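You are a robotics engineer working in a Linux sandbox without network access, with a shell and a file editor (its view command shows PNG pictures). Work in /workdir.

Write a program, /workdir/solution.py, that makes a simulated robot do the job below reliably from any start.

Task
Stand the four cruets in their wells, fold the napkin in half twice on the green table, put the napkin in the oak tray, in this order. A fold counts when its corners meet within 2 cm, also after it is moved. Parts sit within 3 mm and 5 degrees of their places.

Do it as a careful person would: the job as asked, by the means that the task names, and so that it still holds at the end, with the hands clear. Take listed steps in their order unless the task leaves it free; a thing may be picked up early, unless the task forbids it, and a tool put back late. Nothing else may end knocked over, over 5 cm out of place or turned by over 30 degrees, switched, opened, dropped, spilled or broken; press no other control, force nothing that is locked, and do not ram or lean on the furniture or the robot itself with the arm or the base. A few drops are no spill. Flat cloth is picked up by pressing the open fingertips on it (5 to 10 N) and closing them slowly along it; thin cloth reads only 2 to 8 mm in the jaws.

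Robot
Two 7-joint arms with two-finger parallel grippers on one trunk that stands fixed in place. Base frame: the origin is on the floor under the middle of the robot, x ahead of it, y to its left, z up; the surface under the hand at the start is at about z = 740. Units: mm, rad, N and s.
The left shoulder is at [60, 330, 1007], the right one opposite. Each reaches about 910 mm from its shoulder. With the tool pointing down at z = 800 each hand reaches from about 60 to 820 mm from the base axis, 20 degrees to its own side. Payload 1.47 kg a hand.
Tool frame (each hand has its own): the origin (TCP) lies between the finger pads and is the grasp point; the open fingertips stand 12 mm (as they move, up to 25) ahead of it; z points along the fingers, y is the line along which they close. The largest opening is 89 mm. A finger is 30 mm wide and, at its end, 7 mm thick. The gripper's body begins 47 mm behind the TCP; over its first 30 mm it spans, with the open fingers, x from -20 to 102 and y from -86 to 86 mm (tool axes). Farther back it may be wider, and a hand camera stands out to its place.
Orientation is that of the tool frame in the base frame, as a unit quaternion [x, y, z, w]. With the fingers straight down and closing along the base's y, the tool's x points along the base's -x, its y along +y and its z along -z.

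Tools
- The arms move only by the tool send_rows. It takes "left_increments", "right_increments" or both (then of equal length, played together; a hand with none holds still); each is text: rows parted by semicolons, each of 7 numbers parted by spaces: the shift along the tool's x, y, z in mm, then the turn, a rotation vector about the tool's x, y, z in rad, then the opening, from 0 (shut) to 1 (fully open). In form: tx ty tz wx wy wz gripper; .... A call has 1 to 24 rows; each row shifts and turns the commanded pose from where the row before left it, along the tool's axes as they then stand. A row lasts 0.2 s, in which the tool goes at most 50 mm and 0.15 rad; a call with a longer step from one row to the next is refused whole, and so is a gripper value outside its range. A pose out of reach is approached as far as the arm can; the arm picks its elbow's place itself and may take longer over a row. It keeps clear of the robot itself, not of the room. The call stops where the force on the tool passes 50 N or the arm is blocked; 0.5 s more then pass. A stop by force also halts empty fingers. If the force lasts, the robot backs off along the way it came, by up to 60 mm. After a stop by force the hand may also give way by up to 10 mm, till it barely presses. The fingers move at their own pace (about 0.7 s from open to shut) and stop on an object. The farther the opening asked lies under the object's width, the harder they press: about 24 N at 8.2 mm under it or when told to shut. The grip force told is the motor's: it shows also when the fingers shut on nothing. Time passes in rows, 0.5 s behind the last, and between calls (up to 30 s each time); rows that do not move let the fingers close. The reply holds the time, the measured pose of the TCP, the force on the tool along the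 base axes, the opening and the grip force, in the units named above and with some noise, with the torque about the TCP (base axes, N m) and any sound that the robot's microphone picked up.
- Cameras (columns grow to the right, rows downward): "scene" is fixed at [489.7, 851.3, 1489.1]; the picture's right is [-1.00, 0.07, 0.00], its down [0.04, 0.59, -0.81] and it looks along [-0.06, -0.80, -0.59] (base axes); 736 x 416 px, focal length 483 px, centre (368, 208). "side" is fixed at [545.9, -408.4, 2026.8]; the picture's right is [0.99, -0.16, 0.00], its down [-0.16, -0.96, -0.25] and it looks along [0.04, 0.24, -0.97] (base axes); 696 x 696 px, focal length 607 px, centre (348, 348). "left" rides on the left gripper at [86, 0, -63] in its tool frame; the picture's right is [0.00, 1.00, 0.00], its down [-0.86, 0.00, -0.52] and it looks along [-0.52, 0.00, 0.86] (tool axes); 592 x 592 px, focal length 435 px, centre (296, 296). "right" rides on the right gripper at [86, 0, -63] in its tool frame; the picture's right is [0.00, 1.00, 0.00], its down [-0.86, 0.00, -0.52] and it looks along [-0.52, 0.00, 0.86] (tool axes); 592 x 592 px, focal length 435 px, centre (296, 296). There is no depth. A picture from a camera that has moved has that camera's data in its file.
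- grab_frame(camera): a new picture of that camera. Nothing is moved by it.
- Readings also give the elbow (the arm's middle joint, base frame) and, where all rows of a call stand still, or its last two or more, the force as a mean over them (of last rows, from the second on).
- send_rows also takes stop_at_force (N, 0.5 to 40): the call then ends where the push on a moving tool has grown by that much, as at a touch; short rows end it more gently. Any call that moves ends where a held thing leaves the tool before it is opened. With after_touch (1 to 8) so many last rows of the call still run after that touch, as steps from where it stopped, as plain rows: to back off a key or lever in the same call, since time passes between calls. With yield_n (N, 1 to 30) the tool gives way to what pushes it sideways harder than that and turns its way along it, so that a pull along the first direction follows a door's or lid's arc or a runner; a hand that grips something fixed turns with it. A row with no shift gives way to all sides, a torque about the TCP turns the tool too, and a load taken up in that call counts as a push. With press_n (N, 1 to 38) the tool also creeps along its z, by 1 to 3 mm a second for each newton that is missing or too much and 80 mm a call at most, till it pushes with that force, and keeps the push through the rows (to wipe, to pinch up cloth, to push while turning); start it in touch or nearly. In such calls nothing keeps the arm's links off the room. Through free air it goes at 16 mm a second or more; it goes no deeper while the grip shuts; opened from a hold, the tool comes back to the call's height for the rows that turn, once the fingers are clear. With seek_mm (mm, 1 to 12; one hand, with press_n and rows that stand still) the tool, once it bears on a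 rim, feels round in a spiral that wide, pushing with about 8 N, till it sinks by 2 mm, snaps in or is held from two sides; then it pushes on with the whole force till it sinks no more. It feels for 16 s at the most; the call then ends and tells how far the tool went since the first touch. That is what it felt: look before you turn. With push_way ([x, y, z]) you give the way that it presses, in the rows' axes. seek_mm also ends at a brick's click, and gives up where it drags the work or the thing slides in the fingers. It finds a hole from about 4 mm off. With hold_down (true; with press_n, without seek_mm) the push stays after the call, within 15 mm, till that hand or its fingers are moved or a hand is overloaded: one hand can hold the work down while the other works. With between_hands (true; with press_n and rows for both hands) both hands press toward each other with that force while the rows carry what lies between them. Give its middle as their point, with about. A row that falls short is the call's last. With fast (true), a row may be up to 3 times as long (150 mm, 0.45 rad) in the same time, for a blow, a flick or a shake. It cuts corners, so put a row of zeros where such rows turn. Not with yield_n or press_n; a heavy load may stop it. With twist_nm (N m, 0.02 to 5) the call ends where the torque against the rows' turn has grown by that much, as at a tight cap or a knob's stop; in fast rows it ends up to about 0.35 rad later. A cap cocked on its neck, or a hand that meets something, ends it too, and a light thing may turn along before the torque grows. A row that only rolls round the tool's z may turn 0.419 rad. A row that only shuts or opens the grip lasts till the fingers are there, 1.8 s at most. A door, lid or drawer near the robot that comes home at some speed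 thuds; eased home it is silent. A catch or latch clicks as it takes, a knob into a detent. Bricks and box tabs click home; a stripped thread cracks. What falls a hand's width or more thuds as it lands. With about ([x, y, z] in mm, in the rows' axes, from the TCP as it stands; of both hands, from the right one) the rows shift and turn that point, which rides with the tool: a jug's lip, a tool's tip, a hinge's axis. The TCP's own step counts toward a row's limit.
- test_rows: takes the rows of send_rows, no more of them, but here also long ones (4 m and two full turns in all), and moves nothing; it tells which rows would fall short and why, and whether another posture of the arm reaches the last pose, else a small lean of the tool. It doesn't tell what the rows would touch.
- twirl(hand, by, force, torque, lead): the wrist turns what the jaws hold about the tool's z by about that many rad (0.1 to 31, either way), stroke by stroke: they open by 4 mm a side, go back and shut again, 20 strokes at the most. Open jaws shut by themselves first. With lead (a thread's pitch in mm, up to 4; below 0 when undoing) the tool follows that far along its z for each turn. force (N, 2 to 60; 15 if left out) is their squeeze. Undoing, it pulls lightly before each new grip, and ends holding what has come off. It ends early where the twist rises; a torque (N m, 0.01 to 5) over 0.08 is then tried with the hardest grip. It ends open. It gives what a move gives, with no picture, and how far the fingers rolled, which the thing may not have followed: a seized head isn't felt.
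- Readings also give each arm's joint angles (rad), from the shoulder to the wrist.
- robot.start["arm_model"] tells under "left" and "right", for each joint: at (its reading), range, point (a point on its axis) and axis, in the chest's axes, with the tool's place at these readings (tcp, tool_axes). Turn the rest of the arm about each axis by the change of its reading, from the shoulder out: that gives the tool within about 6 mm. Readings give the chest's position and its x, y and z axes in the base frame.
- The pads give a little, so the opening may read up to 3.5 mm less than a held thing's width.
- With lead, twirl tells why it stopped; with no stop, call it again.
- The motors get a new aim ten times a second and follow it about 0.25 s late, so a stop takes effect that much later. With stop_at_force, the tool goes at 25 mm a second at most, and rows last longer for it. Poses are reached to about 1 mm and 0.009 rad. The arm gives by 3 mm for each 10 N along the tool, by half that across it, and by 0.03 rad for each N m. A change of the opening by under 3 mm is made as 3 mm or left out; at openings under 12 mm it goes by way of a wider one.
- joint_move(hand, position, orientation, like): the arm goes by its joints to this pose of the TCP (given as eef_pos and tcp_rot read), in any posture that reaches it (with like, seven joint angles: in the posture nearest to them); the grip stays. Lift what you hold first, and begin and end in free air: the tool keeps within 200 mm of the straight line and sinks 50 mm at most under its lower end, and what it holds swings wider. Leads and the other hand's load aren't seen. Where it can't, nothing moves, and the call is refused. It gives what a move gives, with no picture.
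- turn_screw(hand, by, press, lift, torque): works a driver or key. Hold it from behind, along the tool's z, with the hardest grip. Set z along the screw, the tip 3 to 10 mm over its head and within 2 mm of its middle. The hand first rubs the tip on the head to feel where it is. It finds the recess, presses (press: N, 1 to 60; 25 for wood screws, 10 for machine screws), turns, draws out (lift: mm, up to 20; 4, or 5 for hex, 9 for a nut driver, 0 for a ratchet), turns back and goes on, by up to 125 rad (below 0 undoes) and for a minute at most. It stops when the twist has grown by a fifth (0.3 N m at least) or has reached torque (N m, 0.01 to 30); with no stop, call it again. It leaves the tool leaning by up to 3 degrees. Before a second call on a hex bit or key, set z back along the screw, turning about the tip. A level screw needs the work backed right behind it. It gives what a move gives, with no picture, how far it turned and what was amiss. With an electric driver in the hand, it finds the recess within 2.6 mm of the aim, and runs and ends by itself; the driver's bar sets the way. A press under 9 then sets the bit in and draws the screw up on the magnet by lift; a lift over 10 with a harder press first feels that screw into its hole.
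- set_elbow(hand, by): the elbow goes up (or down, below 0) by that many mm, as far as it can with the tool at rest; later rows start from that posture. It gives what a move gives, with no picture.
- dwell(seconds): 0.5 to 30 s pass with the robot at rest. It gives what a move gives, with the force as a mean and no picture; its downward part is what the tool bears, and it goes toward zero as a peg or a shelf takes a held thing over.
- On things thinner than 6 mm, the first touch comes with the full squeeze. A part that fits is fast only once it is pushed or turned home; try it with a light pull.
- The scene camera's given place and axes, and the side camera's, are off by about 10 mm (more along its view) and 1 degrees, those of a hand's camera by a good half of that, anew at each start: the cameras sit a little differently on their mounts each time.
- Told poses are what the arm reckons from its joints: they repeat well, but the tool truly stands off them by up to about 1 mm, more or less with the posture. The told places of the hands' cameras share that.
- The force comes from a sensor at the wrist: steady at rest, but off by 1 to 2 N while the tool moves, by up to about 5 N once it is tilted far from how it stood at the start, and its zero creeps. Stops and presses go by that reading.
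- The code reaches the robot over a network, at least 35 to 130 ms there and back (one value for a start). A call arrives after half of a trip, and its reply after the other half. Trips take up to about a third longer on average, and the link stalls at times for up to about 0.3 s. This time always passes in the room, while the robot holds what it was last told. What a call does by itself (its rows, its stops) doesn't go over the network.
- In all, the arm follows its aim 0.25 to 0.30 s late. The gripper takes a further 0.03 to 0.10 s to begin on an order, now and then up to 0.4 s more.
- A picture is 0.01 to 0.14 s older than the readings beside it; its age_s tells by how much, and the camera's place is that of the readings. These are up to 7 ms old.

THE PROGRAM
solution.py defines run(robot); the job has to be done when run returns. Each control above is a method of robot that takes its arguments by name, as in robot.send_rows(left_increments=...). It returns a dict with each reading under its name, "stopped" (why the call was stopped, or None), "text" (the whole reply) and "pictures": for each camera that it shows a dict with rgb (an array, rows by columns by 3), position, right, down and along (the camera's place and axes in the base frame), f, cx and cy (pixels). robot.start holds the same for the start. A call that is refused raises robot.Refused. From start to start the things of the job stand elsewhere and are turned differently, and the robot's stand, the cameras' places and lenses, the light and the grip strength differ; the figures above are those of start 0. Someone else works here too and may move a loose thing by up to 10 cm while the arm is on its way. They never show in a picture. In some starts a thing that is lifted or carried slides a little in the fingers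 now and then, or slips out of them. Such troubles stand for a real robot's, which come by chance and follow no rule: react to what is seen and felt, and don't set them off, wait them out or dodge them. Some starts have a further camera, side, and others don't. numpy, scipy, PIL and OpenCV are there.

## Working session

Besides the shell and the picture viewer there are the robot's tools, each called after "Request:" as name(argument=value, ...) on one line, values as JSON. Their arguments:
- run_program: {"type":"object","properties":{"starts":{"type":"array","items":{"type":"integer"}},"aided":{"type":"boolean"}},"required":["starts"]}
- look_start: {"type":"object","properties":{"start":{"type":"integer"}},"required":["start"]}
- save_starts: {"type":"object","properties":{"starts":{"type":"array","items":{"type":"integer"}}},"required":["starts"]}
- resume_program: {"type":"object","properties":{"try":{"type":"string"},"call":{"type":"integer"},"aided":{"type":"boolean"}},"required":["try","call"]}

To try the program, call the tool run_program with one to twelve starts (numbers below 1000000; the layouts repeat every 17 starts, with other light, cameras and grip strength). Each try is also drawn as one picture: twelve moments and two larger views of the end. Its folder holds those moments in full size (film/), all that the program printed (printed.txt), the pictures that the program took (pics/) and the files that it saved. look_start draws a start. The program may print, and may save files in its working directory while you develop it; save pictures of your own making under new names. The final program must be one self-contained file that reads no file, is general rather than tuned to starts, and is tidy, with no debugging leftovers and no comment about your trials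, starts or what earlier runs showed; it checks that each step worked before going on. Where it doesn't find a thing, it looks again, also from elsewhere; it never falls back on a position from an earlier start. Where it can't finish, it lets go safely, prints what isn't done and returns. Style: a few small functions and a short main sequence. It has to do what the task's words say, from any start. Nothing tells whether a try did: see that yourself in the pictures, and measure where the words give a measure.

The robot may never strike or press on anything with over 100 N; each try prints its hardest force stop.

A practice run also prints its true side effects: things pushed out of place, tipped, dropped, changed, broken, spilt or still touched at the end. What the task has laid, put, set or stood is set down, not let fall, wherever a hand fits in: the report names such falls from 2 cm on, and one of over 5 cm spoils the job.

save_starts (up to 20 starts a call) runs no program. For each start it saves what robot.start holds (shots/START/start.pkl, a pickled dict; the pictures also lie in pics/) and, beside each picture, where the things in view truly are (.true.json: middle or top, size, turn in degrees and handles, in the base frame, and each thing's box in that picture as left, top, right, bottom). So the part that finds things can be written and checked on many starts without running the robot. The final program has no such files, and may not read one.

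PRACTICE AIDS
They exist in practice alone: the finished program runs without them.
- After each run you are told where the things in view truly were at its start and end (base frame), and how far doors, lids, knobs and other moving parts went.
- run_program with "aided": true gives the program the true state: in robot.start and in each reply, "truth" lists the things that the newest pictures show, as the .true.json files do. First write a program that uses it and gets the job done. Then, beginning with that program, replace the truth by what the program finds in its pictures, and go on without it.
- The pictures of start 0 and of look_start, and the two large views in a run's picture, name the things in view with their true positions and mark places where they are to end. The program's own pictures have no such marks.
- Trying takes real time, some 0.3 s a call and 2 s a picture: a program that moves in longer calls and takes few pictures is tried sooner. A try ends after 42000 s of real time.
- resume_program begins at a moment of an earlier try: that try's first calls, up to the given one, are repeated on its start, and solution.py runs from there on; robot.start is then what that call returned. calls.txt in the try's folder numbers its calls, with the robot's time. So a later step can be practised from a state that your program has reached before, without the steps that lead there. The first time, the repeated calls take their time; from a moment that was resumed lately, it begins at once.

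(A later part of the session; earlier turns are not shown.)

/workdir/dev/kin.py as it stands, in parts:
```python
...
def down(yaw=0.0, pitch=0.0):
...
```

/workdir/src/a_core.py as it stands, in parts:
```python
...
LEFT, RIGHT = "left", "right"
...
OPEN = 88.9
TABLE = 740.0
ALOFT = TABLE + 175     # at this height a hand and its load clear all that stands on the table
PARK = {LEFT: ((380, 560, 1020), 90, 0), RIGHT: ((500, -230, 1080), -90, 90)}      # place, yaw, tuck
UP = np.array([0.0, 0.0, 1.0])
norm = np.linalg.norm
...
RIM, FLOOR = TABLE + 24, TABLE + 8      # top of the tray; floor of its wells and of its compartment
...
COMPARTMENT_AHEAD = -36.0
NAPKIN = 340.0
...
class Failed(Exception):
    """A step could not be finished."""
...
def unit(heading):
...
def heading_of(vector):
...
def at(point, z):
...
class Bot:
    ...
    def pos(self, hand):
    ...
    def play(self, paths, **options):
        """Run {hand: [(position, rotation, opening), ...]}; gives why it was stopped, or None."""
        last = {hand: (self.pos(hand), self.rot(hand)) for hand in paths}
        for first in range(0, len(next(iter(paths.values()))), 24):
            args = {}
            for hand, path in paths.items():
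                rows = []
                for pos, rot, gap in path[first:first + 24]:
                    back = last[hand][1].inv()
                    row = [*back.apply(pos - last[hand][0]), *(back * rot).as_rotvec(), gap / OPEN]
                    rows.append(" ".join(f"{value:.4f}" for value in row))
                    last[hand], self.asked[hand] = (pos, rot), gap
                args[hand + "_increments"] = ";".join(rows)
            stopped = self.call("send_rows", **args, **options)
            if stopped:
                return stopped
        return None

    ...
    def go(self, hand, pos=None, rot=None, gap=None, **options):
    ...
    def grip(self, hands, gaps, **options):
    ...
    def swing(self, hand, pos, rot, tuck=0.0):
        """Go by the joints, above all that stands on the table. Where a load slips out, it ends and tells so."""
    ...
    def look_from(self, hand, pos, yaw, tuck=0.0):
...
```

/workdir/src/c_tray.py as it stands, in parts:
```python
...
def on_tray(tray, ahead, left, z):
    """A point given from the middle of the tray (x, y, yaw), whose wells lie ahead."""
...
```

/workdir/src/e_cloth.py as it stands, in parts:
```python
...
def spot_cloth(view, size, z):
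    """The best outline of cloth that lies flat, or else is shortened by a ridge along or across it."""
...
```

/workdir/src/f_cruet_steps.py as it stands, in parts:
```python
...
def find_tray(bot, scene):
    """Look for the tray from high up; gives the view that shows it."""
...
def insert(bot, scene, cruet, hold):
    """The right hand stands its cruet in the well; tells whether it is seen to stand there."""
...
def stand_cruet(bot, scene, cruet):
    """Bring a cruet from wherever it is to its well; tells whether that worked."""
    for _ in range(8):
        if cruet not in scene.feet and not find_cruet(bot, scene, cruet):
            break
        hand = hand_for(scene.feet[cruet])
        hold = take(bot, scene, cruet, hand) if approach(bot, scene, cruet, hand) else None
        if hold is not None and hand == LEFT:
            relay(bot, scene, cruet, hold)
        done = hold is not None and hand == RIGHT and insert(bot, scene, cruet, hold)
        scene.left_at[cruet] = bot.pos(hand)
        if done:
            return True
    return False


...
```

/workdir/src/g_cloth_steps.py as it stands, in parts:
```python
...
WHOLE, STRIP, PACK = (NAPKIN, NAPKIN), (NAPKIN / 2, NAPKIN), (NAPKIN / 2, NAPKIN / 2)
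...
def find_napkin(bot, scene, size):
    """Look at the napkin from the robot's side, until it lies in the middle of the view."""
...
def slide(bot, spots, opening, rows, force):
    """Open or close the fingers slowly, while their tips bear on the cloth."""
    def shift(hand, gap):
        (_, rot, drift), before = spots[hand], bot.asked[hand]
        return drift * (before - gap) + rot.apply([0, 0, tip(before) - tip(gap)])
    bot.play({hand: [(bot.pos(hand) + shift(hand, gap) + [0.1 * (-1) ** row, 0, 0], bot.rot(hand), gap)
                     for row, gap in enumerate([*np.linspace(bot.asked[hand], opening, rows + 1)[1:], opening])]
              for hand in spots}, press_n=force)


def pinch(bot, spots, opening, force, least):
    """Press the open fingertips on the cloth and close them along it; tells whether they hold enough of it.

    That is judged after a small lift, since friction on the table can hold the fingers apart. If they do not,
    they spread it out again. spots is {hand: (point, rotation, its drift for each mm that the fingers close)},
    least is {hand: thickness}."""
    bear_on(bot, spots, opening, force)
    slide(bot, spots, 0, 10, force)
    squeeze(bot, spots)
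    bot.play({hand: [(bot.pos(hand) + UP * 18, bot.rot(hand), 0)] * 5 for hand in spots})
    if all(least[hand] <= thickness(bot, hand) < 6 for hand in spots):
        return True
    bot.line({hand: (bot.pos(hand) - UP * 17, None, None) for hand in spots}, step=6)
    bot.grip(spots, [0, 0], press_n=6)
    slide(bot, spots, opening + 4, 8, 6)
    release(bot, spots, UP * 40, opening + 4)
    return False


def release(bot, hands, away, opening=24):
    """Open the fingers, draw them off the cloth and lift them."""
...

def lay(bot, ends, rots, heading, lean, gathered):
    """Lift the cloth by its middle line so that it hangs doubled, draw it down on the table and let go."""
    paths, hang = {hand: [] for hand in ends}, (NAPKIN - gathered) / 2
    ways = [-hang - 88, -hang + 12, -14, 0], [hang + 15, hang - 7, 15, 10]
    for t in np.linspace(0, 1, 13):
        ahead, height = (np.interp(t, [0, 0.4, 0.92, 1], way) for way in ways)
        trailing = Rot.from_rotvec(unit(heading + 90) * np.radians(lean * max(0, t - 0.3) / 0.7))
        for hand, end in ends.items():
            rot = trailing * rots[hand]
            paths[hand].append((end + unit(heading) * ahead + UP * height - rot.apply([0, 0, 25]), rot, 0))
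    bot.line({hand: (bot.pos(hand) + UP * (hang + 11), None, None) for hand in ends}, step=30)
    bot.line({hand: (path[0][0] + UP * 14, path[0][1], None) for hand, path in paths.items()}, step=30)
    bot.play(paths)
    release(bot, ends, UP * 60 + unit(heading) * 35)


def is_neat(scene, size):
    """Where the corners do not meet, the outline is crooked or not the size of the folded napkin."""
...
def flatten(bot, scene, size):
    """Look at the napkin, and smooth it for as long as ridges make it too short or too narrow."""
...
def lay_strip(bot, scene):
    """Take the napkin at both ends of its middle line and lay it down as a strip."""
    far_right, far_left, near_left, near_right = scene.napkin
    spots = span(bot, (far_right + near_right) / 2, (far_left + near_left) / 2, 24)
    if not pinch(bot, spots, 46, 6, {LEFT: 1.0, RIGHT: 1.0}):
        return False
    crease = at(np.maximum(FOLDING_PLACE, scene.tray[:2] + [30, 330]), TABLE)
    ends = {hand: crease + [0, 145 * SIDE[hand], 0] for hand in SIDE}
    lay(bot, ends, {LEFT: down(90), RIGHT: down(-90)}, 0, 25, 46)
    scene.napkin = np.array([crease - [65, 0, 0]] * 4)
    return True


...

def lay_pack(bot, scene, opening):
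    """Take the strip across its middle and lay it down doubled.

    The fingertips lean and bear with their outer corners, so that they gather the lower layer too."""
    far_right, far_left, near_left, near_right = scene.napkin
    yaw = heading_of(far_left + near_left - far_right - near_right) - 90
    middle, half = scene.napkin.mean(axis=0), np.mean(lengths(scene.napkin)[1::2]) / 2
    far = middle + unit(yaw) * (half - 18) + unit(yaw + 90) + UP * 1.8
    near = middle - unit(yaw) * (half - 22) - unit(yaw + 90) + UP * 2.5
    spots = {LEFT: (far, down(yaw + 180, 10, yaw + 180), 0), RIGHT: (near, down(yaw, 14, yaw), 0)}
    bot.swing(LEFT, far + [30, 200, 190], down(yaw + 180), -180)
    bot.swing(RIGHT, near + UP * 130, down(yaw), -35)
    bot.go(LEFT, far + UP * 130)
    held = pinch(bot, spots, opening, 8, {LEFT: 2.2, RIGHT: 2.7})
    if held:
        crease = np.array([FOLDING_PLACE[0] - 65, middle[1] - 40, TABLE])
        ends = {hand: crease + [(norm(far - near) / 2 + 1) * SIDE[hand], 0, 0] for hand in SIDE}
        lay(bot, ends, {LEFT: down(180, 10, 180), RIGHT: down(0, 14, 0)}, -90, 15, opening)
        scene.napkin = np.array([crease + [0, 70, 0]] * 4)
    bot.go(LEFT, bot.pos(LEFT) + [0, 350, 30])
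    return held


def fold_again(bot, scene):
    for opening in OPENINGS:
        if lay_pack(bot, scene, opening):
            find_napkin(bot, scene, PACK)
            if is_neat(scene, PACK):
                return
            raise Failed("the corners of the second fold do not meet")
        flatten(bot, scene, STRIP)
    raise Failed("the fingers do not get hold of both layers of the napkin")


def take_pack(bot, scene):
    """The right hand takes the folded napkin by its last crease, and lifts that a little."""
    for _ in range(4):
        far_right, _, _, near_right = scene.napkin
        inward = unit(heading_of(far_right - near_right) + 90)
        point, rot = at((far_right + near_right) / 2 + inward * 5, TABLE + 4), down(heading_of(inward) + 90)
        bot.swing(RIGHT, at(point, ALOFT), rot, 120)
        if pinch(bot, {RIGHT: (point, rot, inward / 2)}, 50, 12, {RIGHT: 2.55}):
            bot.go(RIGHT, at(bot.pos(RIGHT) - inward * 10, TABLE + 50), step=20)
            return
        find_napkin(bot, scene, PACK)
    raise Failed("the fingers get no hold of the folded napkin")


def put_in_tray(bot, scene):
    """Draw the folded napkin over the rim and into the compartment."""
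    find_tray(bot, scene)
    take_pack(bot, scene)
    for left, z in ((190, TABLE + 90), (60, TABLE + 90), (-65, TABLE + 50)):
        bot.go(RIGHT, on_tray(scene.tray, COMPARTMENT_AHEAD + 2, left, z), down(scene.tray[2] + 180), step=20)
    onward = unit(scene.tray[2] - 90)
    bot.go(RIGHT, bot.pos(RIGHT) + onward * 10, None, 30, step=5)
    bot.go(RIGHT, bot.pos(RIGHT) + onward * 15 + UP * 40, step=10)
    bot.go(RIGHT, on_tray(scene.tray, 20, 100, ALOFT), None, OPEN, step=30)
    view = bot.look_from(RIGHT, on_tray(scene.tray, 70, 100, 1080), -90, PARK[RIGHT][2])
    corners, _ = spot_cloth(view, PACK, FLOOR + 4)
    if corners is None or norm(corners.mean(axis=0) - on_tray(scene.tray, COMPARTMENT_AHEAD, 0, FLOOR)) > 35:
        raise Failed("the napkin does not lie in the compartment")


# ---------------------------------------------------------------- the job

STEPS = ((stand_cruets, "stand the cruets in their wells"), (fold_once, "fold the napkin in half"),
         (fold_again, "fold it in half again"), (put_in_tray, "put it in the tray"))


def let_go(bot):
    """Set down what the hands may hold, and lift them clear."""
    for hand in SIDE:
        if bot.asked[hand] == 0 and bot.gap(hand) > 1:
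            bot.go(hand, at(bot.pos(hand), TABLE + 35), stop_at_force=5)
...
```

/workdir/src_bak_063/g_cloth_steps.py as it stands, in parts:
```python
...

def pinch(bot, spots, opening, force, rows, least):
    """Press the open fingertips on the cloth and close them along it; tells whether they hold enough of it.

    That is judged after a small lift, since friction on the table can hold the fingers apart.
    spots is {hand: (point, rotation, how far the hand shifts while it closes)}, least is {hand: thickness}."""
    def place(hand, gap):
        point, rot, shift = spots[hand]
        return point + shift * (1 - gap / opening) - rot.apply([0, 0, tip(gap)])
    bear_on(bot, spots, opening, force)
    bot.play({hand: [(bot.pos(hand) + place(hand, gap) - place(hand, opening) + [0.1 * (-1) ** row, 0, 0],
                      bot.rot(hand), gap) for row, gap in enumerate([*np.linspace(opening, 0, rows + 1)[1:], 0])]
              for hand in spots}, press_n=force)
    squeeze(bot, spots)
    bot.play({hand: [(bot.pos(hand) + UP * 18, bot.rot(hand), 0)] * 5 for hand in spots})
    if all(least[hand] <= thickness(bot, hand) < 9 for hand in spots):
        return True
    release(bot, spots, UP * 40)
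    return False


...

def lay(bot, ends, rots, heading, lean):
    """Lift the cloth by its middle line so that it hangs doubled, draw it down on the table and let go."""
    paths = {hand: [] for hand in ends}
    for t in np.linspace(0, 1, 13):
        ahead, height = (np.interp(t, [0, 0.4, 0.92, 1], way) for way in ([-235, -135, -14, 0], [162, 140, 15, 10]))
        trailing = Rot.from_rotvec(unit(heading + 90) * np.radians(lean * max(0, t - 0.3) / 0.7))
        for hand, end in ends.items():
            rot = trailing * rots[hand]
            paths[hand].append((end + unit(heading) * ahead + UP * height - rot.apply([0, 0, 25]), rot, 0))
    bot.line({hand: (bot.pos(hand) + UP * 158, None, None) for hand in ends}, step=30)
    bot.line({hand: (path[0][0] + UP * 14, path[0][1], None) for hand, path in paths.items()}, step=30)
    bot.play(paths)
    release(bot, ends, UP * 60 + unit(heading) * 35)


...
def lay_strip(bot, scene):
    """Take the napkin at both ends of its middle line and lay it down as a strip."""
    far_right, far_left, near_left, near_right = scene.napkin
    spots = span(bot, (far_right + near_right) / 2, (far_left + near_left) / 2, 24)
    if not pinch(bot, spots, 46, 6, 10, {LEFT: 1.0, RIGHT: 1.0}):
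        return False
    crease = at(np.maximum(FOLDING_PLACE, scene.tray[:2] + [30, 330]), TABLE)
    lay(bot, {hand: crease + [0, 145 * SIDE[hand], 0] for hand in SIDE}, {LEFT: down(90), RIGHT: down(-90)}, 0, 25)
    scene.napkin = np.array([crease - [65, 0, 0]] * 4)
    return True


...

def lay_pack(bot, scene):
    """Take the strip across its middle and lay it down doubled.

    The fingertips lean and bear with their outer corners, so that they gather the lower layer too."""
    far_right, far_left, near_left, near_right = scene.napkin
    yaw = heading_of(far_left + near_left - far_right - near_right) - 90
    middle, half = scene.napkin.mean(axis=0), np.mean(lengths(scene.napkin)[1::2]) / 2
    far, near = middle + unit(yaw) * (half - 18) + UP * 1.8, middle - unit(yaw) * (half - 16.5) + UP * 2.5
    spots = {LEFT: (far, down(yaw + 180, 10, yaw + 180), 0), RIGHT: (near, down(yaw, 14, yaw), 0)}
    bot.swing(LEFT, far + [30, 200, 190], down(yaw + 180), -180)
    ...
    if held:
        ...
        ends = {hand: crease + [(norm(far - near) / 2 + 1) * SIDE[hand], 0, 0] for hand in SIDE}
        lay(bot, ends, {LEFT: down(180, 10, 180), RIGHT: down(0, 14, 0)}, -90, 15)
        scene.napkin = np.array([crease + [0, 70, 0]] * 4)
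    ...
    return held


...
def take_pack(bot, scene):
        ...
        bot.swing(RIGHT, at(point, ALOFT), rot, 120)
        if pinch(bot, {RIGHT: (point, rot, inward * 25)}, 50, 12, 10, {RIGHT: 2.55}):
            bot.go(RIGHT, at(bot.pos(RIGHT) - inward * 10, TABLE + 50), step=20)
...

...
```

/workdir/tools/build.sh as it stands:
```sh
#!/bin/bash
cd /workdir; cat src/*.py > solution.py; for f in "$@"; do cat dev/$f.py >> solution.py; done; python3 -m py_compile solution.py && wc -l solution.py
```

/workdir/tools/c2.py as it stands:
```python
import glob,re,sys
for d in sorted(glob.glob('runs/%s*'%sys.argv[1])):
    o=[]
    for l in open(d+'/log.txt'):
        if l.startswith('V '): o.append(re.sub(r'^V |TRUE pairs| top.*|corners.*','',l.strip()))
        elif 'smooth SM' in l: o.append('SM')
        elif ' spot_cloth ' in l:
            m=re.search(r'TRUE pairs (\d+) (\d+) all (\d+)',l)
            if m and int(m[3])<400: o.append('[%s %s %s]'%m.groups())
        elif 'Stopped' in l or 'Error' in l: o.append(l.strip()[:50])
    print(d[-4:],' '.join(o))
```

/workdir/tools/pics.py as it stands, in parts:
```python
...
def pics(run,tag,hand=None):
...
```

```bash
cd /workdir && grep -E "\['(pinch|bear_on|squeeze)'\]|\[\] send" runs/066_start3516/all.txt | sed -E 's/ el \[[^]]*\] q \[[^]]*\]//g' | tail -3 | cut -c1-170; python3 - <<'EOF'
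s=open('src/g_cloth_steps.py').read()
s=s.replace("def pinch(bot, spots, opening, force, least):","def pinch(bot, spots, opening, force, rows, least):")
s=s.replace("    slide(bot, spots, 0, 10, force)","    slide(bot, spots, 0, rows, force)")
s=s.replace("""    bot.grip(spots, [0, 0], press_n=6)
    slide(bot, spots, opening + 4, 8, 6)
    release(bot, spots, UP * 40, opening + 4)""","""    bot.grip(spots, [0, 0], press_n=force)
    slide(bot, spots, opening + 10, 3, force)
    release(bot, spots, UP * 40, opening + 10)""")
s=s.replace('"""Open or close the fingers slowly, while','"""Open or close the fingers in so many steps, while')
s=s.replace("pinch(bot, spots, 46, 6, {","pinch(bot, spots, 46, 6, 10, {")
s=s.replace("50, 12, {RIGHT: 2.55})","50, 12, 10, {RIGHT: 2.55})")
s=s.replace("def lay_pack(bot, scene, opening):","def lay_pack(bot, scene):")
s=s.replace("pinch(bot, spots, opening, 8, {LEFT: 2.2, RIGHT: 2.7})","pinch(bot, spots, 48, 10, 1, {LEFT: 2.2, RIGHT: 2.75})")
s=s.replace("-90, 15, opening)","-90, 15)").replace("0, 25, 46)","0, 25)")
s=s.replace("""    for opening in OPENINGS:
        if lay_pack(bot, scene, opening):""","""    for _ in range(8):
        if lay_pack(bot, scene):""")
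s=s.replace("def lay(bot, ends, rots, heading, lean, gathered):","def lay(bot, ends, rots, heading, lean):")
s=s.replace("""    paths, hang = {hand: [] for hand in ends}, (NAPKIN - gathered) / 2
    ways = [-hang - 88, -hang + 12, -14, 0], [hang + 15, hang - 7, 15, 10]
""","""    paths = {hand: [] for hand in ends}
""")
s=s.replace("for way in ways)","for way in ([-235, -135, -14, 0], [162, 140, 15, 10]))")
s=s.replace("UP * (hang + 11)","UP * 158")
s=s.replace("+ unit(yaw + 90) + UP * 1.8","+ unit(yaw + 90) * 1.4 + UP * 1.8").replace("- unit(yaw + 90) + UP * 2.5","- unit(yaw + 90) * 1.5 + UP * 2.5")
open('src/g_cloth_steps.py','w').write(s)
s=open('src/a_core.py').read()
s=s.replace("as_rotvec(), gap / OPEN]","as_rotvec(), min(1, gap / OPEN)]")
open('src/a_core.py','w').write(s)
EOF
diff src_bak_063/g_cloth_steps.py src/g_cloth_steps.py | grep -c .; tools/build.sh log e38
```

```text
111 188.2 ['bear_on'] send_rows l [576.1, 12.0, 770.1] F [-1.3, 0.1, 0.3] gap 47.7 0.2 r [440.3, 7.4, 769.6] F [0.0, 0.1, 0.5] gap 48.5 0.1
112 190.0 ['bear_on'] send_rows l [575.8, 9.5, 764.7] F [-3.3, 3.0, 19.8] gap 50.0 4.1 r [446.5, 12.5, 764.9] F [0.0, 0.6, 16.5] gap 52.2 4.9
113 196.8 [] send_rows l [577.4, 7.4, 766.6] F [-1.0, 1.1, 27.8] gap 3.3 20.6 r [458.5, 13.0, 723.3] F [-6.5, -2.0, 34.2] gap 91.8 2.7
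72
1302 solution.py
```

Request:
run_program(starts=[3516,3518,3521,3523,3527,3540,3525,3528,3530,3533,3535,3538], aided=true)

```text
start 3516: the program ran to its end; ended at 160 s after 95 calls; force stops 0; side effects: none; picture: runs/067_start3516/film.png
truly, at the start (base frame, mm): salt shaker middle [550.0, 281.0, 771.0], turned -129.0 degrees; pepper shaker middle [653.0, 342.0, 773.0], turned 91.0 degrees; vinegar cruet middle [408.0, 330.0, 785.0], turned 124.0 degrees; oil cruet middle [737.0, 279.0, 785.0], turned -90.0 degrees; napkin middle [521.0, 6.0, 741.0], its own corners [[701.0, -150.0, 741.0], [675.0, 186.0, 741.0], [341.0, 160.0, 741.0], [363.0, -170.0, 741.0]], 100% lying open; green table top [695.0, -33.0, 740.0], turned 90.0 degrees; oak tray top [474.0, -330.0, 748.0], turned 90.0 degrees; oak tray middle [510.0, -330.0, 752.0], turned -90.0 degrees
truly, at the end (base frame, mm): salt shaker middle [550.0, 281.0, 771.0], turned -129.0 degrees; pepper shaker middle [653.0, 342.0, 773.0], turned 91.0 degrees; vinegar cruet middle [408.0, 330.0, 785.0], turned 124.0 degrees; oil cruet middle [737.0, 279.0, 785.0], turned -90.0 degrees; napkin middle [475.0, -329.0, 750.0], its own corners [[398.0, -245.0, 749.0], [398.0, -245.0, 750.0], [396.0, -244.0, 751.0], [397.0, -249.0, 749.0]], 26% lying open; green table top [695.0, -33.0, 740.0], turned 90.0 degrees; oak tray top [474.0, -330.0, 748.0], turned 90.0 degrees; oak tray middle [510.0, -330.0, 752.0], turned -90.0 degrees; tray leaflet middle [841.0, -302.0, 873.0], turned -93.0 degrees

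start 3518: the program ran to its end; ended at 232 s after 146 calls; force stops 0; side effects: none; picture: runs/067_start3518/film.png
truly, at the start (base frame, mm): salt shaker middle [389.0, 217.0, 771.0], turned 177.0 degrees; pepper shaker middle [458.0, 300.0, 773.0], turned -67.0 degrees; vinegar cruet middle [601.0, 383.0, 785.0], turned -100.0 degrees; oil cruet middle [683.0, 265.0, 785.0], turned 56.0 degrees; napkin middle [578.0, 68.0, 742.0], its own corners [[768.0, -73.0, 741.0], [723.0, 249.0, 741.0], [390.0, 204.0, 740.0], [432.0, -116.0, 741.0]], 98% lying open; green table top [745.0, -33.0, 740.0], turned 90.0 degrees; oak tray top [524.0, -330.0, 748.0], turned 90.0 degrees; oak tray middle [560.0, -330.0, 752.0], turned -90.0 degrees
truly, at the end (base frame, mm): salt shaker middle [389.0, 217.0, 771.0], turned 177.0 degrees; pepper shaker middle [458.0, 300.0, 773.0], turned -67.0 degrees; vinegar cruet middle [601.0, 383.0, 785.0], turned -100.0 degrees; oil cruet middle [683.0, 265.0, 785.0], turned 56.0 degrees; napkin middle [522.0, -329.0, 751.0], its own corners [[445.0, -246.0, 750.0], [445.0, -246.0, 751.0], [439.0, -249.0, 751.0], [445.0, -250.0, 749.0]], 26% lying open; green table top [745.0, -33.0, 740.0], turned 90.0 degrees; oak tray top [524.0, -330.0, 748.0], turned 90.0 degrees; oak tray middle [560.0, -330.0, 752.0], turned -90.0 degrees; tray leaflet middle [978.0, -222.0, 873.0], turned -94.0 degrees

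start 3521: the program ran to its end; ended at 164 s after 98 calls; force stops 0; side effects: none; picture: runs/067_start3521/film.png
truly, at the start (base frame, mm): salt shaker middle [296.0, 328.0, 771.0], turned -48.0 degrees; pepper shaker middle [296.0, 390.0, 773.0], turned -177.0 degrees; vinegar cruet middle [480.0, 376.0, 785.0], turned 64.0 degrees; oil cruet middle [706.0, 302.0, 785.0], turned 84.0 degrees; napkin middle [445.0, 82.0, 741.0], its own corners [[636.0, -60.0, 741.0], [586.0, 273.0, 741.0], [254.0, 222.0, 741.0], [300.0, -105.0, 741.0]], 100% lying open; green table top [595.0, 17.0, 740.0], turned 90.0 degrees; oak tray top [374.0, -280.0, 748.0], turned 90.0 degrees; oak tray middle [410.0, -280.0, 752.0], turned -90.0 degrees
truly, at the end (base frame, mm): salt shaker middle [296.0, 328.0, 771.0], turned -48.0 degrees; pepper shaker middle [296.0, 390.0, 773.0], turned -177.0 degrees; vinegar cruet middle [480.0, 376.0, 785.0], turned 64.0 degrees; oil cruet middle [706.0, 302.0, 785.0], turned 84.0 degrees; napkin middle [375.0, -276.0, 750.0], its own corners [[298.0, -192.0, 750.0], [297.0, -192.0, 751.0], [296.0, -191.0, 752.0], [300.0, -195.0, 749.0]], 27% lying open; green table top [595.0, 17.0, 740.0], turned 90.0 degrees; oak tray top [374.0, -280.0, 748.0], turned 90.0 degrees; oak tray middle [410.0, -280.0, 752.0], turned -90.0 degrees; tray leaflet middle [816.0, -183.0, 873.0], turned -99.0 degrees

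start 3523: the program ran to its end; ended at 163 s after 96 calls; force stops 0; side effects: none; picture: runs/067_start3523/film.png
truly, at the start (base frame, mm): salt shaker middle [575.0, 254.0, 771.0], turned 114.0 degrees; pepper shaker middle [456.0, 369.0, 773.0], turned 58.0 degrees; vinegar cruet middle [427.0, 229.0, 785.0], turned -125.0 degrees; oil cruet middle [605.0, 356.0, 785.0], turned -62.0 degrees; napkin middle [563.0, 6.0, 741.0], its own corners [[766.0, -120.0, 741.0], [689.0, 205.0, 741.0], [362.0, 130.0, 741.0], [435.0, -193.0, 741.0]], 100% lying open; green table top [745.0, -33.0, 740.0], turned 90.0 degrees; oak tray top [524.0, -330.0, 748.0], turned 90.0 degrees; oak tray middle [560.0, -330.0, 752.0], turned -90.0 degrees
truly, at the end (base frame, mm): salt shaker middle [575.0, 254.0, 771.0], turned 114.0 degrees; pepper shaker middle [456.0, 369.0, 773.0], turned 58.0 degrees; vinegar cruet middle [427.0, 229.0, 785.0], turned -125.0 degrees; oil cruet middle [605.0, 356.0, 785.0], turned -62.0 degrees; napkin middle [522.0, -328.0, 750.0], its own corners [[444.0, -245.0, 750.0], [444.0, -246.0, 750.0], [442.0, -244.0, 752.0], [446.0, -248.0, 749.0]], 26% lying open; green table top [745.0, -33.0, 740.0], turned 90.0 degrees; oak tray top [524.0, -330.0, 748.0], turned 90.0 degrees; oak tray middle [560.0, -330.0, 752.0], turned -90.0 degrees; tray leaflet middle [968.0, -187.0, 873.0], turned -73.0 degrees

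start 3527: the program ran to its end; ended at 168 s after 101 calls; force stops 0; side effects: none; picture: runs/067_start3527/film.png
truly, at the start (base frame, mm): salt shaker middle [315.0, 330.0, 771.0], turned -113.0 degrees; pepper shaker middle [484.0, 406.0, 773.0], turned 5.0 degrees; vinegar cruet middle [437.0, 273.0, 785.0], turned 61.0 degrees; oil cruet middle [549.0, 380.0, 785.0], turned -164.0 degrees; napkin middle [428.0, 4.0, 741.0], its own corners [[613.0, -146.0, 741.0], [577.0, 188.0, 741.0], [243.0, 152.0, 741.0], [275.0, -177.0, 741.0]], 100% lying open; green table top [595.0, -33.0, 740.0], turned 90.0 degrees; oak tray middle [410.0, -330.0, 752.0], turned -90.0 degrees; tray leaflet middle [802.0, -276.0, 873.0], turned -79.0 degrees
truly, at the end (base frame, mm): salt shaker middle [315.0, 330.0, 771.0], turned -113.0 degrees; pepper shaker middle [484.0, 406.0, 773.0], turned 5.0 degrees; vinegar cruet middle [437.0, 273.0, 785.0], turned 61.0 degrees; oil cruet middle [549.0, 380.0, 785.0], turned -164.0 degrees; napkin middle [375.0, -328.0, 750.0], its own corners [[299.0, -245.0, 749.0], [298.0, -244.0, 750.0], [297.0, -244.0, 751.0], [299.0, -249.0, 749.0]], 26% lying open; green table top [595.0, -33.0, 740.0], turned 90.0 degrees; oak tray top [374.0, -330.0, 748.0], turned 90.0 degrees; oak tray middle [410.0, -330.0, 752.0], turned -90.0 degrees; tray leaflet middle [802.0, -276.0, 873.0], turned -79.0 degrees

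start 3540: the program ran to its end; ended at 181 s after 102 calls; force stops 0; side effects: none; picture: runs/067_start3540/film.png
truly, at the start (base frame, mm): salt shaker middle [575.0, 254.0, 771.0], turned 114.0 degrees; pepper shaker middle [456.0, 369.0, 773.0], turned 58.0 degrees; vinegar cruet middle [427.0, 229.0, 785.0], turned -125.0 degrees; oil cruet middle [605.0, 356.0, 785.0], turned -62.0 degrees; napkin middle [563.0, 6.0, 741.0], its own corners [[766.0, -120.0, 741.0], [689.0, 205.0, 741.0], [362.0, 130.0, 741.0], [435.0, -193.0, 741.0]], 100% lying open; green table top [745.0, -33.0, 740.0], turned 90.0 degrees; oak tray top [524.0, -330.0, 748.0], turned 90.0 degrees; oak tray middle [560.0, -330.0, 752.0], turned -90.0 degrees
truly, at the end (base frame, mm): salt shaker middle [575.0, 254.0, 771.0], turned 114.0 degrees; pepper shaker middle [456.0, 369.0, 773.0], turned 58.0 degrees; vinegar cruet middle [427.0, 229.0, 785.0], turned -125.0 degrees; oil cruet middle [605.0, 356.0, 785.0], turned -62.0 degrees; napkin middle [524.0, -328.0, 750.0], its own corners [[445.0, -247.0, 749.0], [445.0, -248.0, 750.0], [444.0, -245.0, 751.0], [443.0, -250.0, 749.0]], 26% lying open; green table top [745.0, -33.0, 740.0], turned 90.0 degrees; oak tray top [524.0, -330.0, 748.0], turned 90.0 degrees; oak tray middle [560.0, -330.0, 752.0], turned -90.0 degrees; tray leaflet middle [968.0, -187.0, 873.0], turned -73.0 degrees

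start 3525: the program ran to its end; ended at 163 s after 99 calls; force stops 0; side effects: none; picture: runs/067_start3525/film.png
truly, at the start (base frame, mm): salt shaker middle [663.0, 227.0, 771.0], turned 57.0 degrees; pepper shaker middle [487.0, 255.0, 773.0], turned 172.0 degrees; vinegar cruet middle [361.0, 366.0, 785.0], turned -7.0 degrees; oil cruet middle [251.0, 401.0, 785.0], turned -129.0 degrees; napkin middle [408.0, 55.0, 741.0], its own corners [[592.0, -96.0, 741.0], [558.0, 238.0, 741.0], [224.0, 204.0, 741.0], [254.0, -125.0, 741.0]], 100% lying open; green table top [595.0, -33.0, 740.0], turned 90.0 degrees; oak tray top [374.0, -330.0, 748.0], turned 90.0 degrees; oak tray middle [410.0, -330.0, 752.0], turned -90.0 degrees; tray leaflet middle [780.0, -297.0, 873.0], turned -95.0 degrees
truly, at the end (base frame, mm): salt shaker middle [663.0, 227.0, 771.0], turned 57.0 degrees; pepper shaker middle [487.0, 255.0, 773.0], turned 172.0 degrees; vinegar cruet middle [361.0, 366.0, 785.0], turned -7.0 degrees; oil cruet middle [251.0, 401.0, 785.0], turned -129.0 degrees; napkin middle [374.0, -328.0, 750.0], its own corners [[298.0, -245.0, 750.0], [296.0, -245.0, 751.0], [295.0, -244.0, 752.0], [299.0, -247.0, 749.0]], 26% lying open; green table top [595.0, -33.0, 740.0], turned 90.0 degrees; oak tray top [374.0, -330.0, 748.0], turned 90.0 degrees; oak tray middle [410.0, -330.0, 752.0], turned -90.0 degrees; tray leaflet middle [780.0, -297.0, 873.0], turned -95.0 degrees

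start 3528: the program ran to its end; ended at 194 s after 99 calls; force stops 0; side effects: none; picture: runs/067_start3528/film.png
truly, at the start (base frame, mm): salt shaker middle [593.0, 268.0, 771.0], turned 111.0 degrees; pepper shaker middle [343.0, 316.0, 773.0], turned -168.0 degrees; vinegar cruet middle [490.0, 387.0, 785.0], turned 0.0 degrees; oil cruet middle [766.0, 340.0, 785.0], turned -51.0 degrees; napkin middle [447.0, 63.0, 741.0], its own corners [[642.0, -75.0, 741.0], [583.0, 256.0, 741.0], [254.0, 198.0, 741.0], [307.0, -129.0, 741.0]], 100% lying open; green table top [645.0, -33.0, 740.0], turned 90.0 degrees; oak tray top [424.0, -330.0, 748.0], turned 90.0 degrees; oak tray middle [460.0, -330.0, 752.0], turned -90.0 degrees
truly, at the end (base frame, mm): salt shaker middle [593.0, 268.0, 771.0], turned 111.0 degrees; pepper shaker middle [343.0, 316.0, 773.0], turned -168.0 degrees; vinegar cruet middle [490.0, 387.0, 785.0], turned 0.0 degrees; oil cruet middle [766.0, 340.0, 785.0], turned -51.0 degrees; napkin middle [429.0, -331.0, 751.0], its own corners [[361.0, -240.0, 749.0], [359.0, -239.0, 750.0], [358.0, -239.0, 751.0], [358.0, -246.0, 749.0]], 26% lying open; green table top [645.0, -33.0, 740.0], turned 90.0 degrees; oak tray top [424.0, -330.0, 748.0], turned 90.0 degrees; oak tray middle [460.0, -330.0, 752.0], turned -90.0 degrees; tray leaflet middle [850.0, -193.0, 873.0], turned -98.0 degrees

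start 3530: the program ran to its end; ended at 164 s after 95 calls; force stops 0; side effects: none; picture: runs/067_start3530/film.png
truly, at the start (base frame, mm): salt shaker middle [424.0, 228.0, 771.0], turned 151.0 degrees; pepper shaker middle [724.0, 218.0, 773.0], turned 13.0 degrees; vinegar cruet middle [520.0, 232.0, 785.0], turned 95.0 degrees; oil cruet middle [713.0, 292.0, 785.0], turned -131.0 degrees; napkin middle [518.0, 11.0, 741.0], its own corners [[707.0, -134.0, 741.0], [661.0, 200.0, 741.0], [329.0, 154.0, 741.0], [371.0, -174.0, 741.0]], 100% lying open; green table top [695.0, -33.0, 740.0], turned 90.0 degrees; oak tray top [474.0, -330.0, 748.0], turned 90.0 degrees; oak tray middle [510.0, -330.0, 752.0], turned -90.0 degrees
truly, at the end (base frame, mm): salt shaker middle [424.0, 228.0, 771.0], turned 151.0 degrees; pepper shaker middle [724.0, 218.0, 773.0], turned 13.0 degrees; vinegar cruet middle [520.0, 232.0, 785.0], turned 95.0 degrees; oil cruet middle [713.0, 292.0, 785.0], turned -131.0 degrees; napkin middle [476.0, -328.0, 750.0], its own corners [[402.0, -244.0, 749.0], [399.0, -243.0, 750.0], [398.0, -243.0, 751.0], [400.0, -247.0, 749.0]], 26% lying open; green table top [695.0, -33.0, 740.0], turned 90.0 degrees; oak tray top [474.0, -330.0, 748.0], turned 90.0 degrees; oak tray middle [510.0, -330.0, 752.0], turned -90.0 degrees; tray leaflet middle [928.0, -227.0, 873.0], turned -94.0 degrees

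start 3533: the program ran to its end; ended at 175 s after 99 calls; force stops 0; side effects: none; picture: runs/067_start3533/film.png
truly, at the start (base frame, mm): salt shaker middle [550.0, 281.0, 771.0], turned -129.0 degrees; pepper shaker middle [653.0, 342.0, 773.0], turned 91.0 degrees; vinegar cruet middle [408.0, 330.0, 785.0], turned 124.0 degrees; oil cruet middle [737.0, 279.0, 785.0], turned -90.0 degrees; napkin middle [521.0, 6.0, 741.0], its own corners [[701.0, -150.0, 741.0], [675.0, 186.0, 741.0], [341.0, 160.0, 741.0], [363.0, -170.0, 741.0]], 100% lying open; green table top [695.0, -33.0, 740.0], turned 90.0 degrees; oak tray top [474.0, -330.0, 748.0], turned 90.0 degrees; oak tray middle [510.0, -330.0, 752.0], turned -90.0 degrees; tray leaflet middle [841.0, -302.0, 873.0], turned -93.0 degrees
truly, at the end (base frame, mm): salt shaker middle [550.0, 281.0, 771.0], turned -129.0 degrees; pepper shaker middle [653.0, 342.0, 773.0], turned 91.0 degrees; vinegar cruet middle [408.0, 330.0, 785.0], turned 124.0 degrees; oil cruet middle [737.0, 279.0, 785.0], turned -90.0 degrees; napkin middle [477.0, -327.0, 750.0], its own corners [[403.0, -241.0, 749.0], [402.0, -240.0, 750.0], [401.0, -240.0, 751.0], [401.0, -246.0, 749.0]], 26% lying open; green table top [695.0, -33.0, 740.0], turned 90.0 degrees; oak tray top [474.0, -330.0, 748.0], turned 90.0 degrees; oak tray middle [510.0, -330.0, 752.0], turned -90.0 degrees; tray leaflet middle [841.0, -302.0, 873.0], turned -93.0 degrees

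start 3535: the program ran to its end; ended at 234 s after 138 calls; force stops 0; side effects: none; picture: runs/067_start3535/film.png
truly, at the start (base frame, mm): salt shaker middle [389.0, 217.0, 771.0], turned 177.0 degrees; pepper shaker middle [458.0, 300.0, 773.0], turned -67.0 degrees; vinegar cruet middle [601.0, 382.0, 785.0], turned -100.0 degrees; oil cruet middle [683.0, 264.0, 785.0], turned 56.0 degrees; napkin middle [578.0, 68.0, 742.0], its own corners [[768.0, -73.0, 741.0], [723.0, 249.0, 741.0], [390.0, 204.0, 740.0], [432.0, -116.0, 741.0]], 98% lying open; green table top [745.0, -33.0, 740.0], turned 90.0 degrees; oak tray top [524.0, -330.0, 748.0], turned 90.0 degrees; oak tray middle [560.0, -330.0, 752.0], turned -90.0 degrees
truly, at the end (base frame, mm): salt shaker middle [389.0, 217.0, 771.0], turned 177.0 degrees; pepper shaker middle [458.0, 300.0, 773.0], turned -67.0 degrees; vinegar cruet middle [601.0, 382.0, 785.0], turned -100.0 degrees; oil cruet middle [683.0, 264.0, 785.0], turned 56.0 degrees; napkin middle [520.0, -338.0, 751.0], its own corners [[446.0, -250.0, 749.0], [446.0, -248.0, 750.0], [427.0, -277.0, 749.0], [446.0, -258.0, 749.0]], 27% lying open; green table top [745.0, -33.0, 740.0], turned 90.0 degrees; oak tray top [524.0, -330.0, 748.0], turned 90.0 degrees; oak tray middle [560.0, -330.0, 752.0], turned -90.0 degrees; tray leaflet middle [978.0, -222.0, 873.0], turned -94.0 degrees

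start 3538: the program ran to its end; ended at 164 s after 98 calls; force stops 0; side effects: none; picture: runs/067_start3538/film.png
truly, at the start (base frame, mm): salt shaker middle [296.0, 328.0, 771.0], turned -48.0 degrees; pepper shaker middle [296.0, 390.0, 773.0], turned -177.0 degrees; vinegar cruet middle [480.0, 376.0, 785.0], turned 64.0 degrees; oil cruet middle [706.0, 302.0, 785.0], turned 84.0 degrees; napkin middle [445.0, 82.0, 741.0], its own corners [[636.0, -60.0, 741.0], [586.0, 273.0, 741.0], [254.0, 222.0, 741.0], [300.0, -105.0, 741.0]], 100% lying open; green table top [595.0, 17.0, 740.0], turned 90.0 degrees; oak tray top [374.0, -280.0, 748.0], turned 90.0 degrees; oak tray middle [410.0, -280.0, 752.0], turned -90.0 degrees
truly, at the end (base frame, mm): salt shaker middle [296.0, 328.0, 771.0], turned -48.0 degrees; pepper shaker middle [296.0, 390.0, 773.0], turned -177.0 degrees; vinegar cruet middle [480.0, 376.0, 785.0], turned 64.0 degrees; oil cruet middle [706.0, 302.0, 785.0], turned 84.0 degrees; napkin middle [375.0, -278.0, 750.0], its own corners [[299.0, -194.0, 750.0], [297.0, -193.0, 751.0], [296.0, -193.0, 752.0], [300.0, -196.0, 749.0]], 26% lying open; green table top [595.0, 17.0, 740.0], turned 90.0 degrees; oak tray top [374.0, -280.0, 748.0], turned 90.0 degrees; oak tray middle [410.0, -280.0, 752.0], turned -90.0 degrees; tray leaflet middle [816.0, -183.0, 873.0], turned -99.0 degrees
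```

```bash
cd /workdir && python3 tools/c2.py 067; grep -E "spot_cloth|V " runs/067_start3535/log.txt | cut -c1-200; python3 - <<'EOF'
import glob,sys
from PIL import Image,ImageDraw
sys.path.insert(0,'tools')
from pics import pics
W=Image.new('RGB',(6*300,2*230))
for j,d in enumerate(('067_start3535','067_start3518')):
    ms=[m for m in pics(d,'') if 'find_napkin' in m['tag']][-6:]
    for i,m in enumerate(ms):
        im=Image.open(m['file']).convert('RGB').rotate(180).crop((76,170,516,507)).resize((300,230),Image.BICUBIC)
        ImageDraw.Draw(im).text((2,2),'%s %d'%(d[-4:],m['call']),fill='red'); W.paste(im,(i*300,j*230))
W.save('/tmp/m.png')
EOF
```

```text
3516 [2 2 337] l 3.0@21 r 4.8@14 [9 1 12]  r 3.7@21 [4 2 5] done  4 2 all 5
3518 SM [2 4 340] l 2.9@22 r 2.1@18 [1 9 328] l 2.9@22 r 3.6@21 [10 10 11]  r 3.6@22 [4 7 7] done  4 7 all 7
3521 [2 1 337] l 3.2@21 r 3.9@20 [9 2 10]  r 3.7@21 [4 2 6] done  4 2 all 6
3523 [3 4 338] l 2.7@21 r 4.1@21 [11 2 12]  r 3.5@21 [4 3 6] done  4 3 all 6
3525 [3 2 339] l 2.9@27 r 3.6@28 [10 1 11]  r 3.6@27 [2 2 6] done  2 2 all 6
3527 [3 2 338] l 3.2@21 r 4.3@19 [33 1 34]  r 3.6@21 [4 1 6] done  4 1 all 6
3528 [1 1 338] l 4.1@11 r 4.1@27 [10 1 11]  r 2.7@27 [7 1 7] done  7 1 all 7
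3530 [2 2 339] l 2.8@27 r 3.6@27 [10 2 11]  r 3.1@28 [4 1 5] done  4 1 all 5
3533 [2 1 338] l 2.6@27 r 4.0@28 [16 1 17]  r 3.3@28 [5 1 6] done  5 1 all 6
3535 SM [4 7 342] l 2.7@28 r 2.4@23 [1 4 330] l 2.7@28 r 3.2@28 [13 26 26]  r 3.5@27 [8 35 35] done  8 35 all 35
3538 [3 2 339] l 2.9@28 r 3.5@27 [11 4 12]  r 3.3@28 [2 1 6] done  2 1 all 6
3540 [3 4 338] l 3.2@20 r 4.8@21 [15 3 15]  r 3.5@21 [4 3 5] done  4 3 all 5
25 t33 spot_cloth [[769, -73], [723, 239], [389, 203], [432, -119]] [315. 336. 325. 340.] 0.89 TRUE pairs 339 336 all 469 top 758 [[768, -73], [723, 249], [390, 204], [432, -116]]
42 t62 spot_cloth [[763, -79], [731, 252], [400, 210], [430, -116]] [332. 334. 328. 336.] 0.89 TRUE pairs 335 333 all 475 top 751 [[763, -80], [727, 253], [397, 206], [430, -118]]
61 t103 spot_cloth [[610, -159], [606, 177], [440, 178], [439, -162]] [335. 166. 341. 171.] 0.90 TRUE pairs 4 7 all 342 top 748 [[440, -157], [443, 181], [439, 175], [439, -161]]
V l 2.7@28
V r 2.4@23
88 t147 spot_cloth [[606, -162], [613, 170], [447, 173], [438, -157]] [333. 166. 330. 169.] 0.93 TRUE pairs 1 4 all 330 top 751 [[436, -154], [447, 175], [445, 172], [436, -155]]
V l 2.7@28
V r 3.2@28
116 t198 spot_cloth [[589, -49], [576, 119], [398, 120], [420, -55]] [169. 177. 177. 170.] 0.93 TRUE pairs 13 26 all 26 top 760 [[420, 116], [418, 121], [402, 100], [417, 103]]
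V corners [[6, 6], [4, 11], [-12, -10], [3, -7]]
V r 3.5@27
138 t233 spot_cloth [[602, -426], [616, -260], [424, -248], [439, -431]] [167. 192. 183. 163.] 0.87 TRUE pairs 8 35 all 35 top 767 [[446, -250], [446, -248], [427, -277], [446, -258]]
V done TRUE pairs 8 35 all 35 top 767 [[446, -250], [446, -248], [427, -277], [446, -258]]
```

View /tmp/m.png

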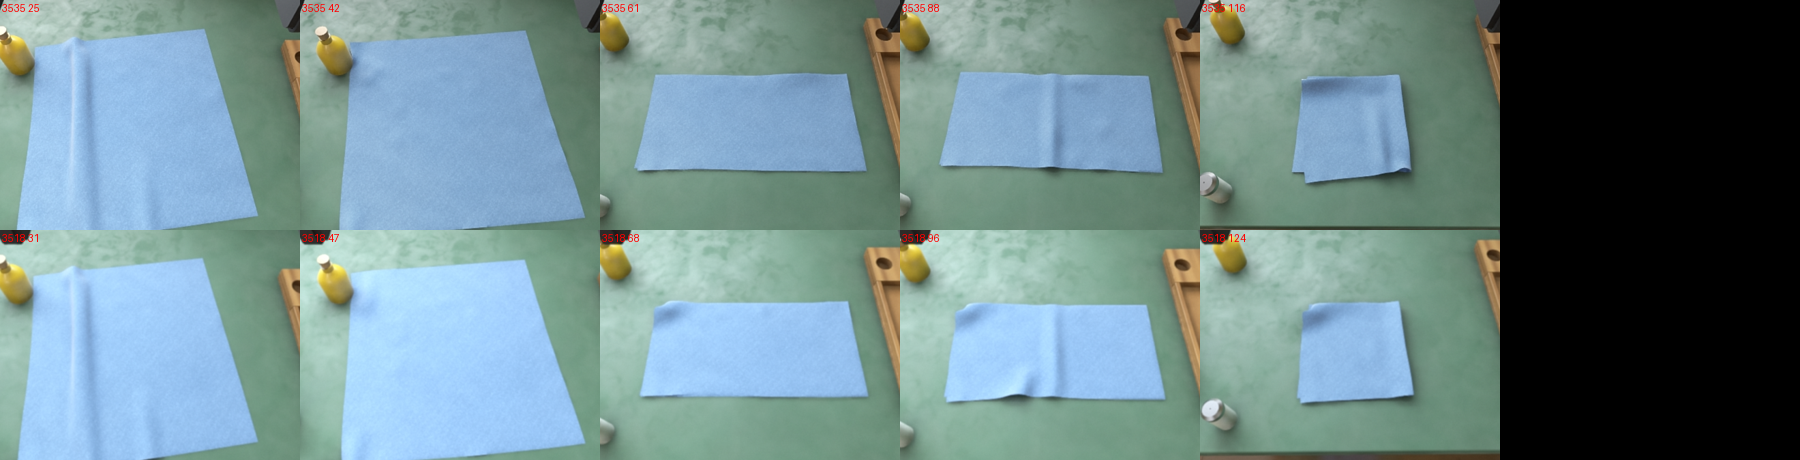

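```bash
cd /workdir && python3 - <<'EOF'
s=open('src/g_cloth_steps.py').read()
s=s.replace("""    bot.grip(spots, [0, 0], press_n=force)
    slide(bot, spots, opening + 10, 3, force)
    release(bot, spots, UP * 40, opening + 10)""","""    bot.grip(spots, [0, 0], press_n=8)
    slide(bot, spots, 70, 3, 8)
    release(bot, spots, UP * 40, 70)""")
a=s.index("def fold_again"); b=s.index("# ---------------------------------------------------------------- the job")
new='''def take_pack(bot, scene):
    """The right hand takes the folded napkin by its last crease, and lifts that a little."""
    for _ in range(4):
        far_right, _, _, near_right = scene.napkin
        inward = unit(heading_of(far_right - near_right) + 90)
        point, rot = at((far_right + near_right) / 2 + inward * 5, TABLE + 4), down(heading_of(inward) + 90)
        bot.swing(RIGHT, at(point, ALOFT), rot, 120)
        if pinch(bot, {RIGHT: (point, rot, inward / 2)}, 50, 12, 10, {RIGHT: 2.55}):
            bot.go(RIGHT, at(bot.pos(RIGHT) - inward * 10, TABLE + 50), step=20)
            return
        find_napkin(bot, scene, PACK)
    raise Failed("the fingers get no hold of the folded napkin")


def draw_pack(bot, way, onward):
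    """Draw the folded napkin along by its crease, through these places, and let go of it."""
    for point in way:
        bot.go(RIGHT, point, down(onward - 90), step=20)
    bot.go(RIGHT, bot.pos(RIGHT) + unit(onward) * 10, None, 30, step=5)
    bot.go(RIGHT, bot.pos(RIGHT) + unit(onward) * 15 + UP * 40, step=10)


def straighten(bot, scene):
    """A short pull along the table takes the slack out of the lowest layer, whose corner is hidden."""
    take_pack(bot, scene)
    draw_pack(bot, [at(bot.pos(RIGHT) - [0, pull, 0], TABLE + z) for pull, z in ((15, 70), (55, 42))], -90)
    bot.go(RIGHT, at(bot.pos(RIGHT), ALOFT), None, OPEN)
    scene.napkin = scene.napkin - [0, 55, 0]


def fold_again(bot, scene):
    for _ in range(8):
        if lay_pack(bot, scene):
            find_napkin(bot, scene, PACK)
            straighten(bot, scene)
            find_napkin(bot, scene, PACK)
            if is_neat(scene, PACK):
                return
            raise Failed("the corners of the second fold do not meet")
        flatten(bot, scene, STRIP)
    raise Failed("the fingers do not get hold of both layers of the napkin")


def put_in_tray(bot, scene):
    """Draw the folded napkin over the rim and into the compartment."""
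    find_tray(bot, scene)
    take_pack(bot, scene)
    draw_pack(bot, [on_tray(scene.tray, COMPARTMENT_AHEAD + 2, left, TABLE + z)
                    for left, z in ((190, 90), (60, 90), (-65, 50))], scene.tray[2] - 90)
    bot.go(RIGHT, on_tray(scene.tray, 20, 100, ALOFT), None, OPEN, step=30)
    view = bot.look_from(RIGHT, on_tray(scene.tray, 70, 100, 1080), -90, PARK[RIGHT][2])
    corners, _ = spot_cloth(view, PACK, FLOOR + 4)
    if corners is None or norm(corners.mean(axis=0) - on_tray(scene.tray, COMPARTMENT_AHEAD, 0, FLOOR)) > 35:
        raise Failed("the napkin does not lie in the compartment")


'''
open('src/g_cloth_steps.py','w').write(s[:a]+new+s[b:])
EOF
cat > dev/v.py <<'EOF'
_p=pinch; _first=[1]
def pinch(bot,spots,opening,force,rows,least):
    if rows==1 and _first:
        _first.pop(); return _p(bot,spots,44,8,10,{LEFT:0,RIGHT:99})
    return _p(bot,spots,opening,force,rows,least)
EOF
tools/build.sh log e38 v
```

```text
1322 solution.py
```

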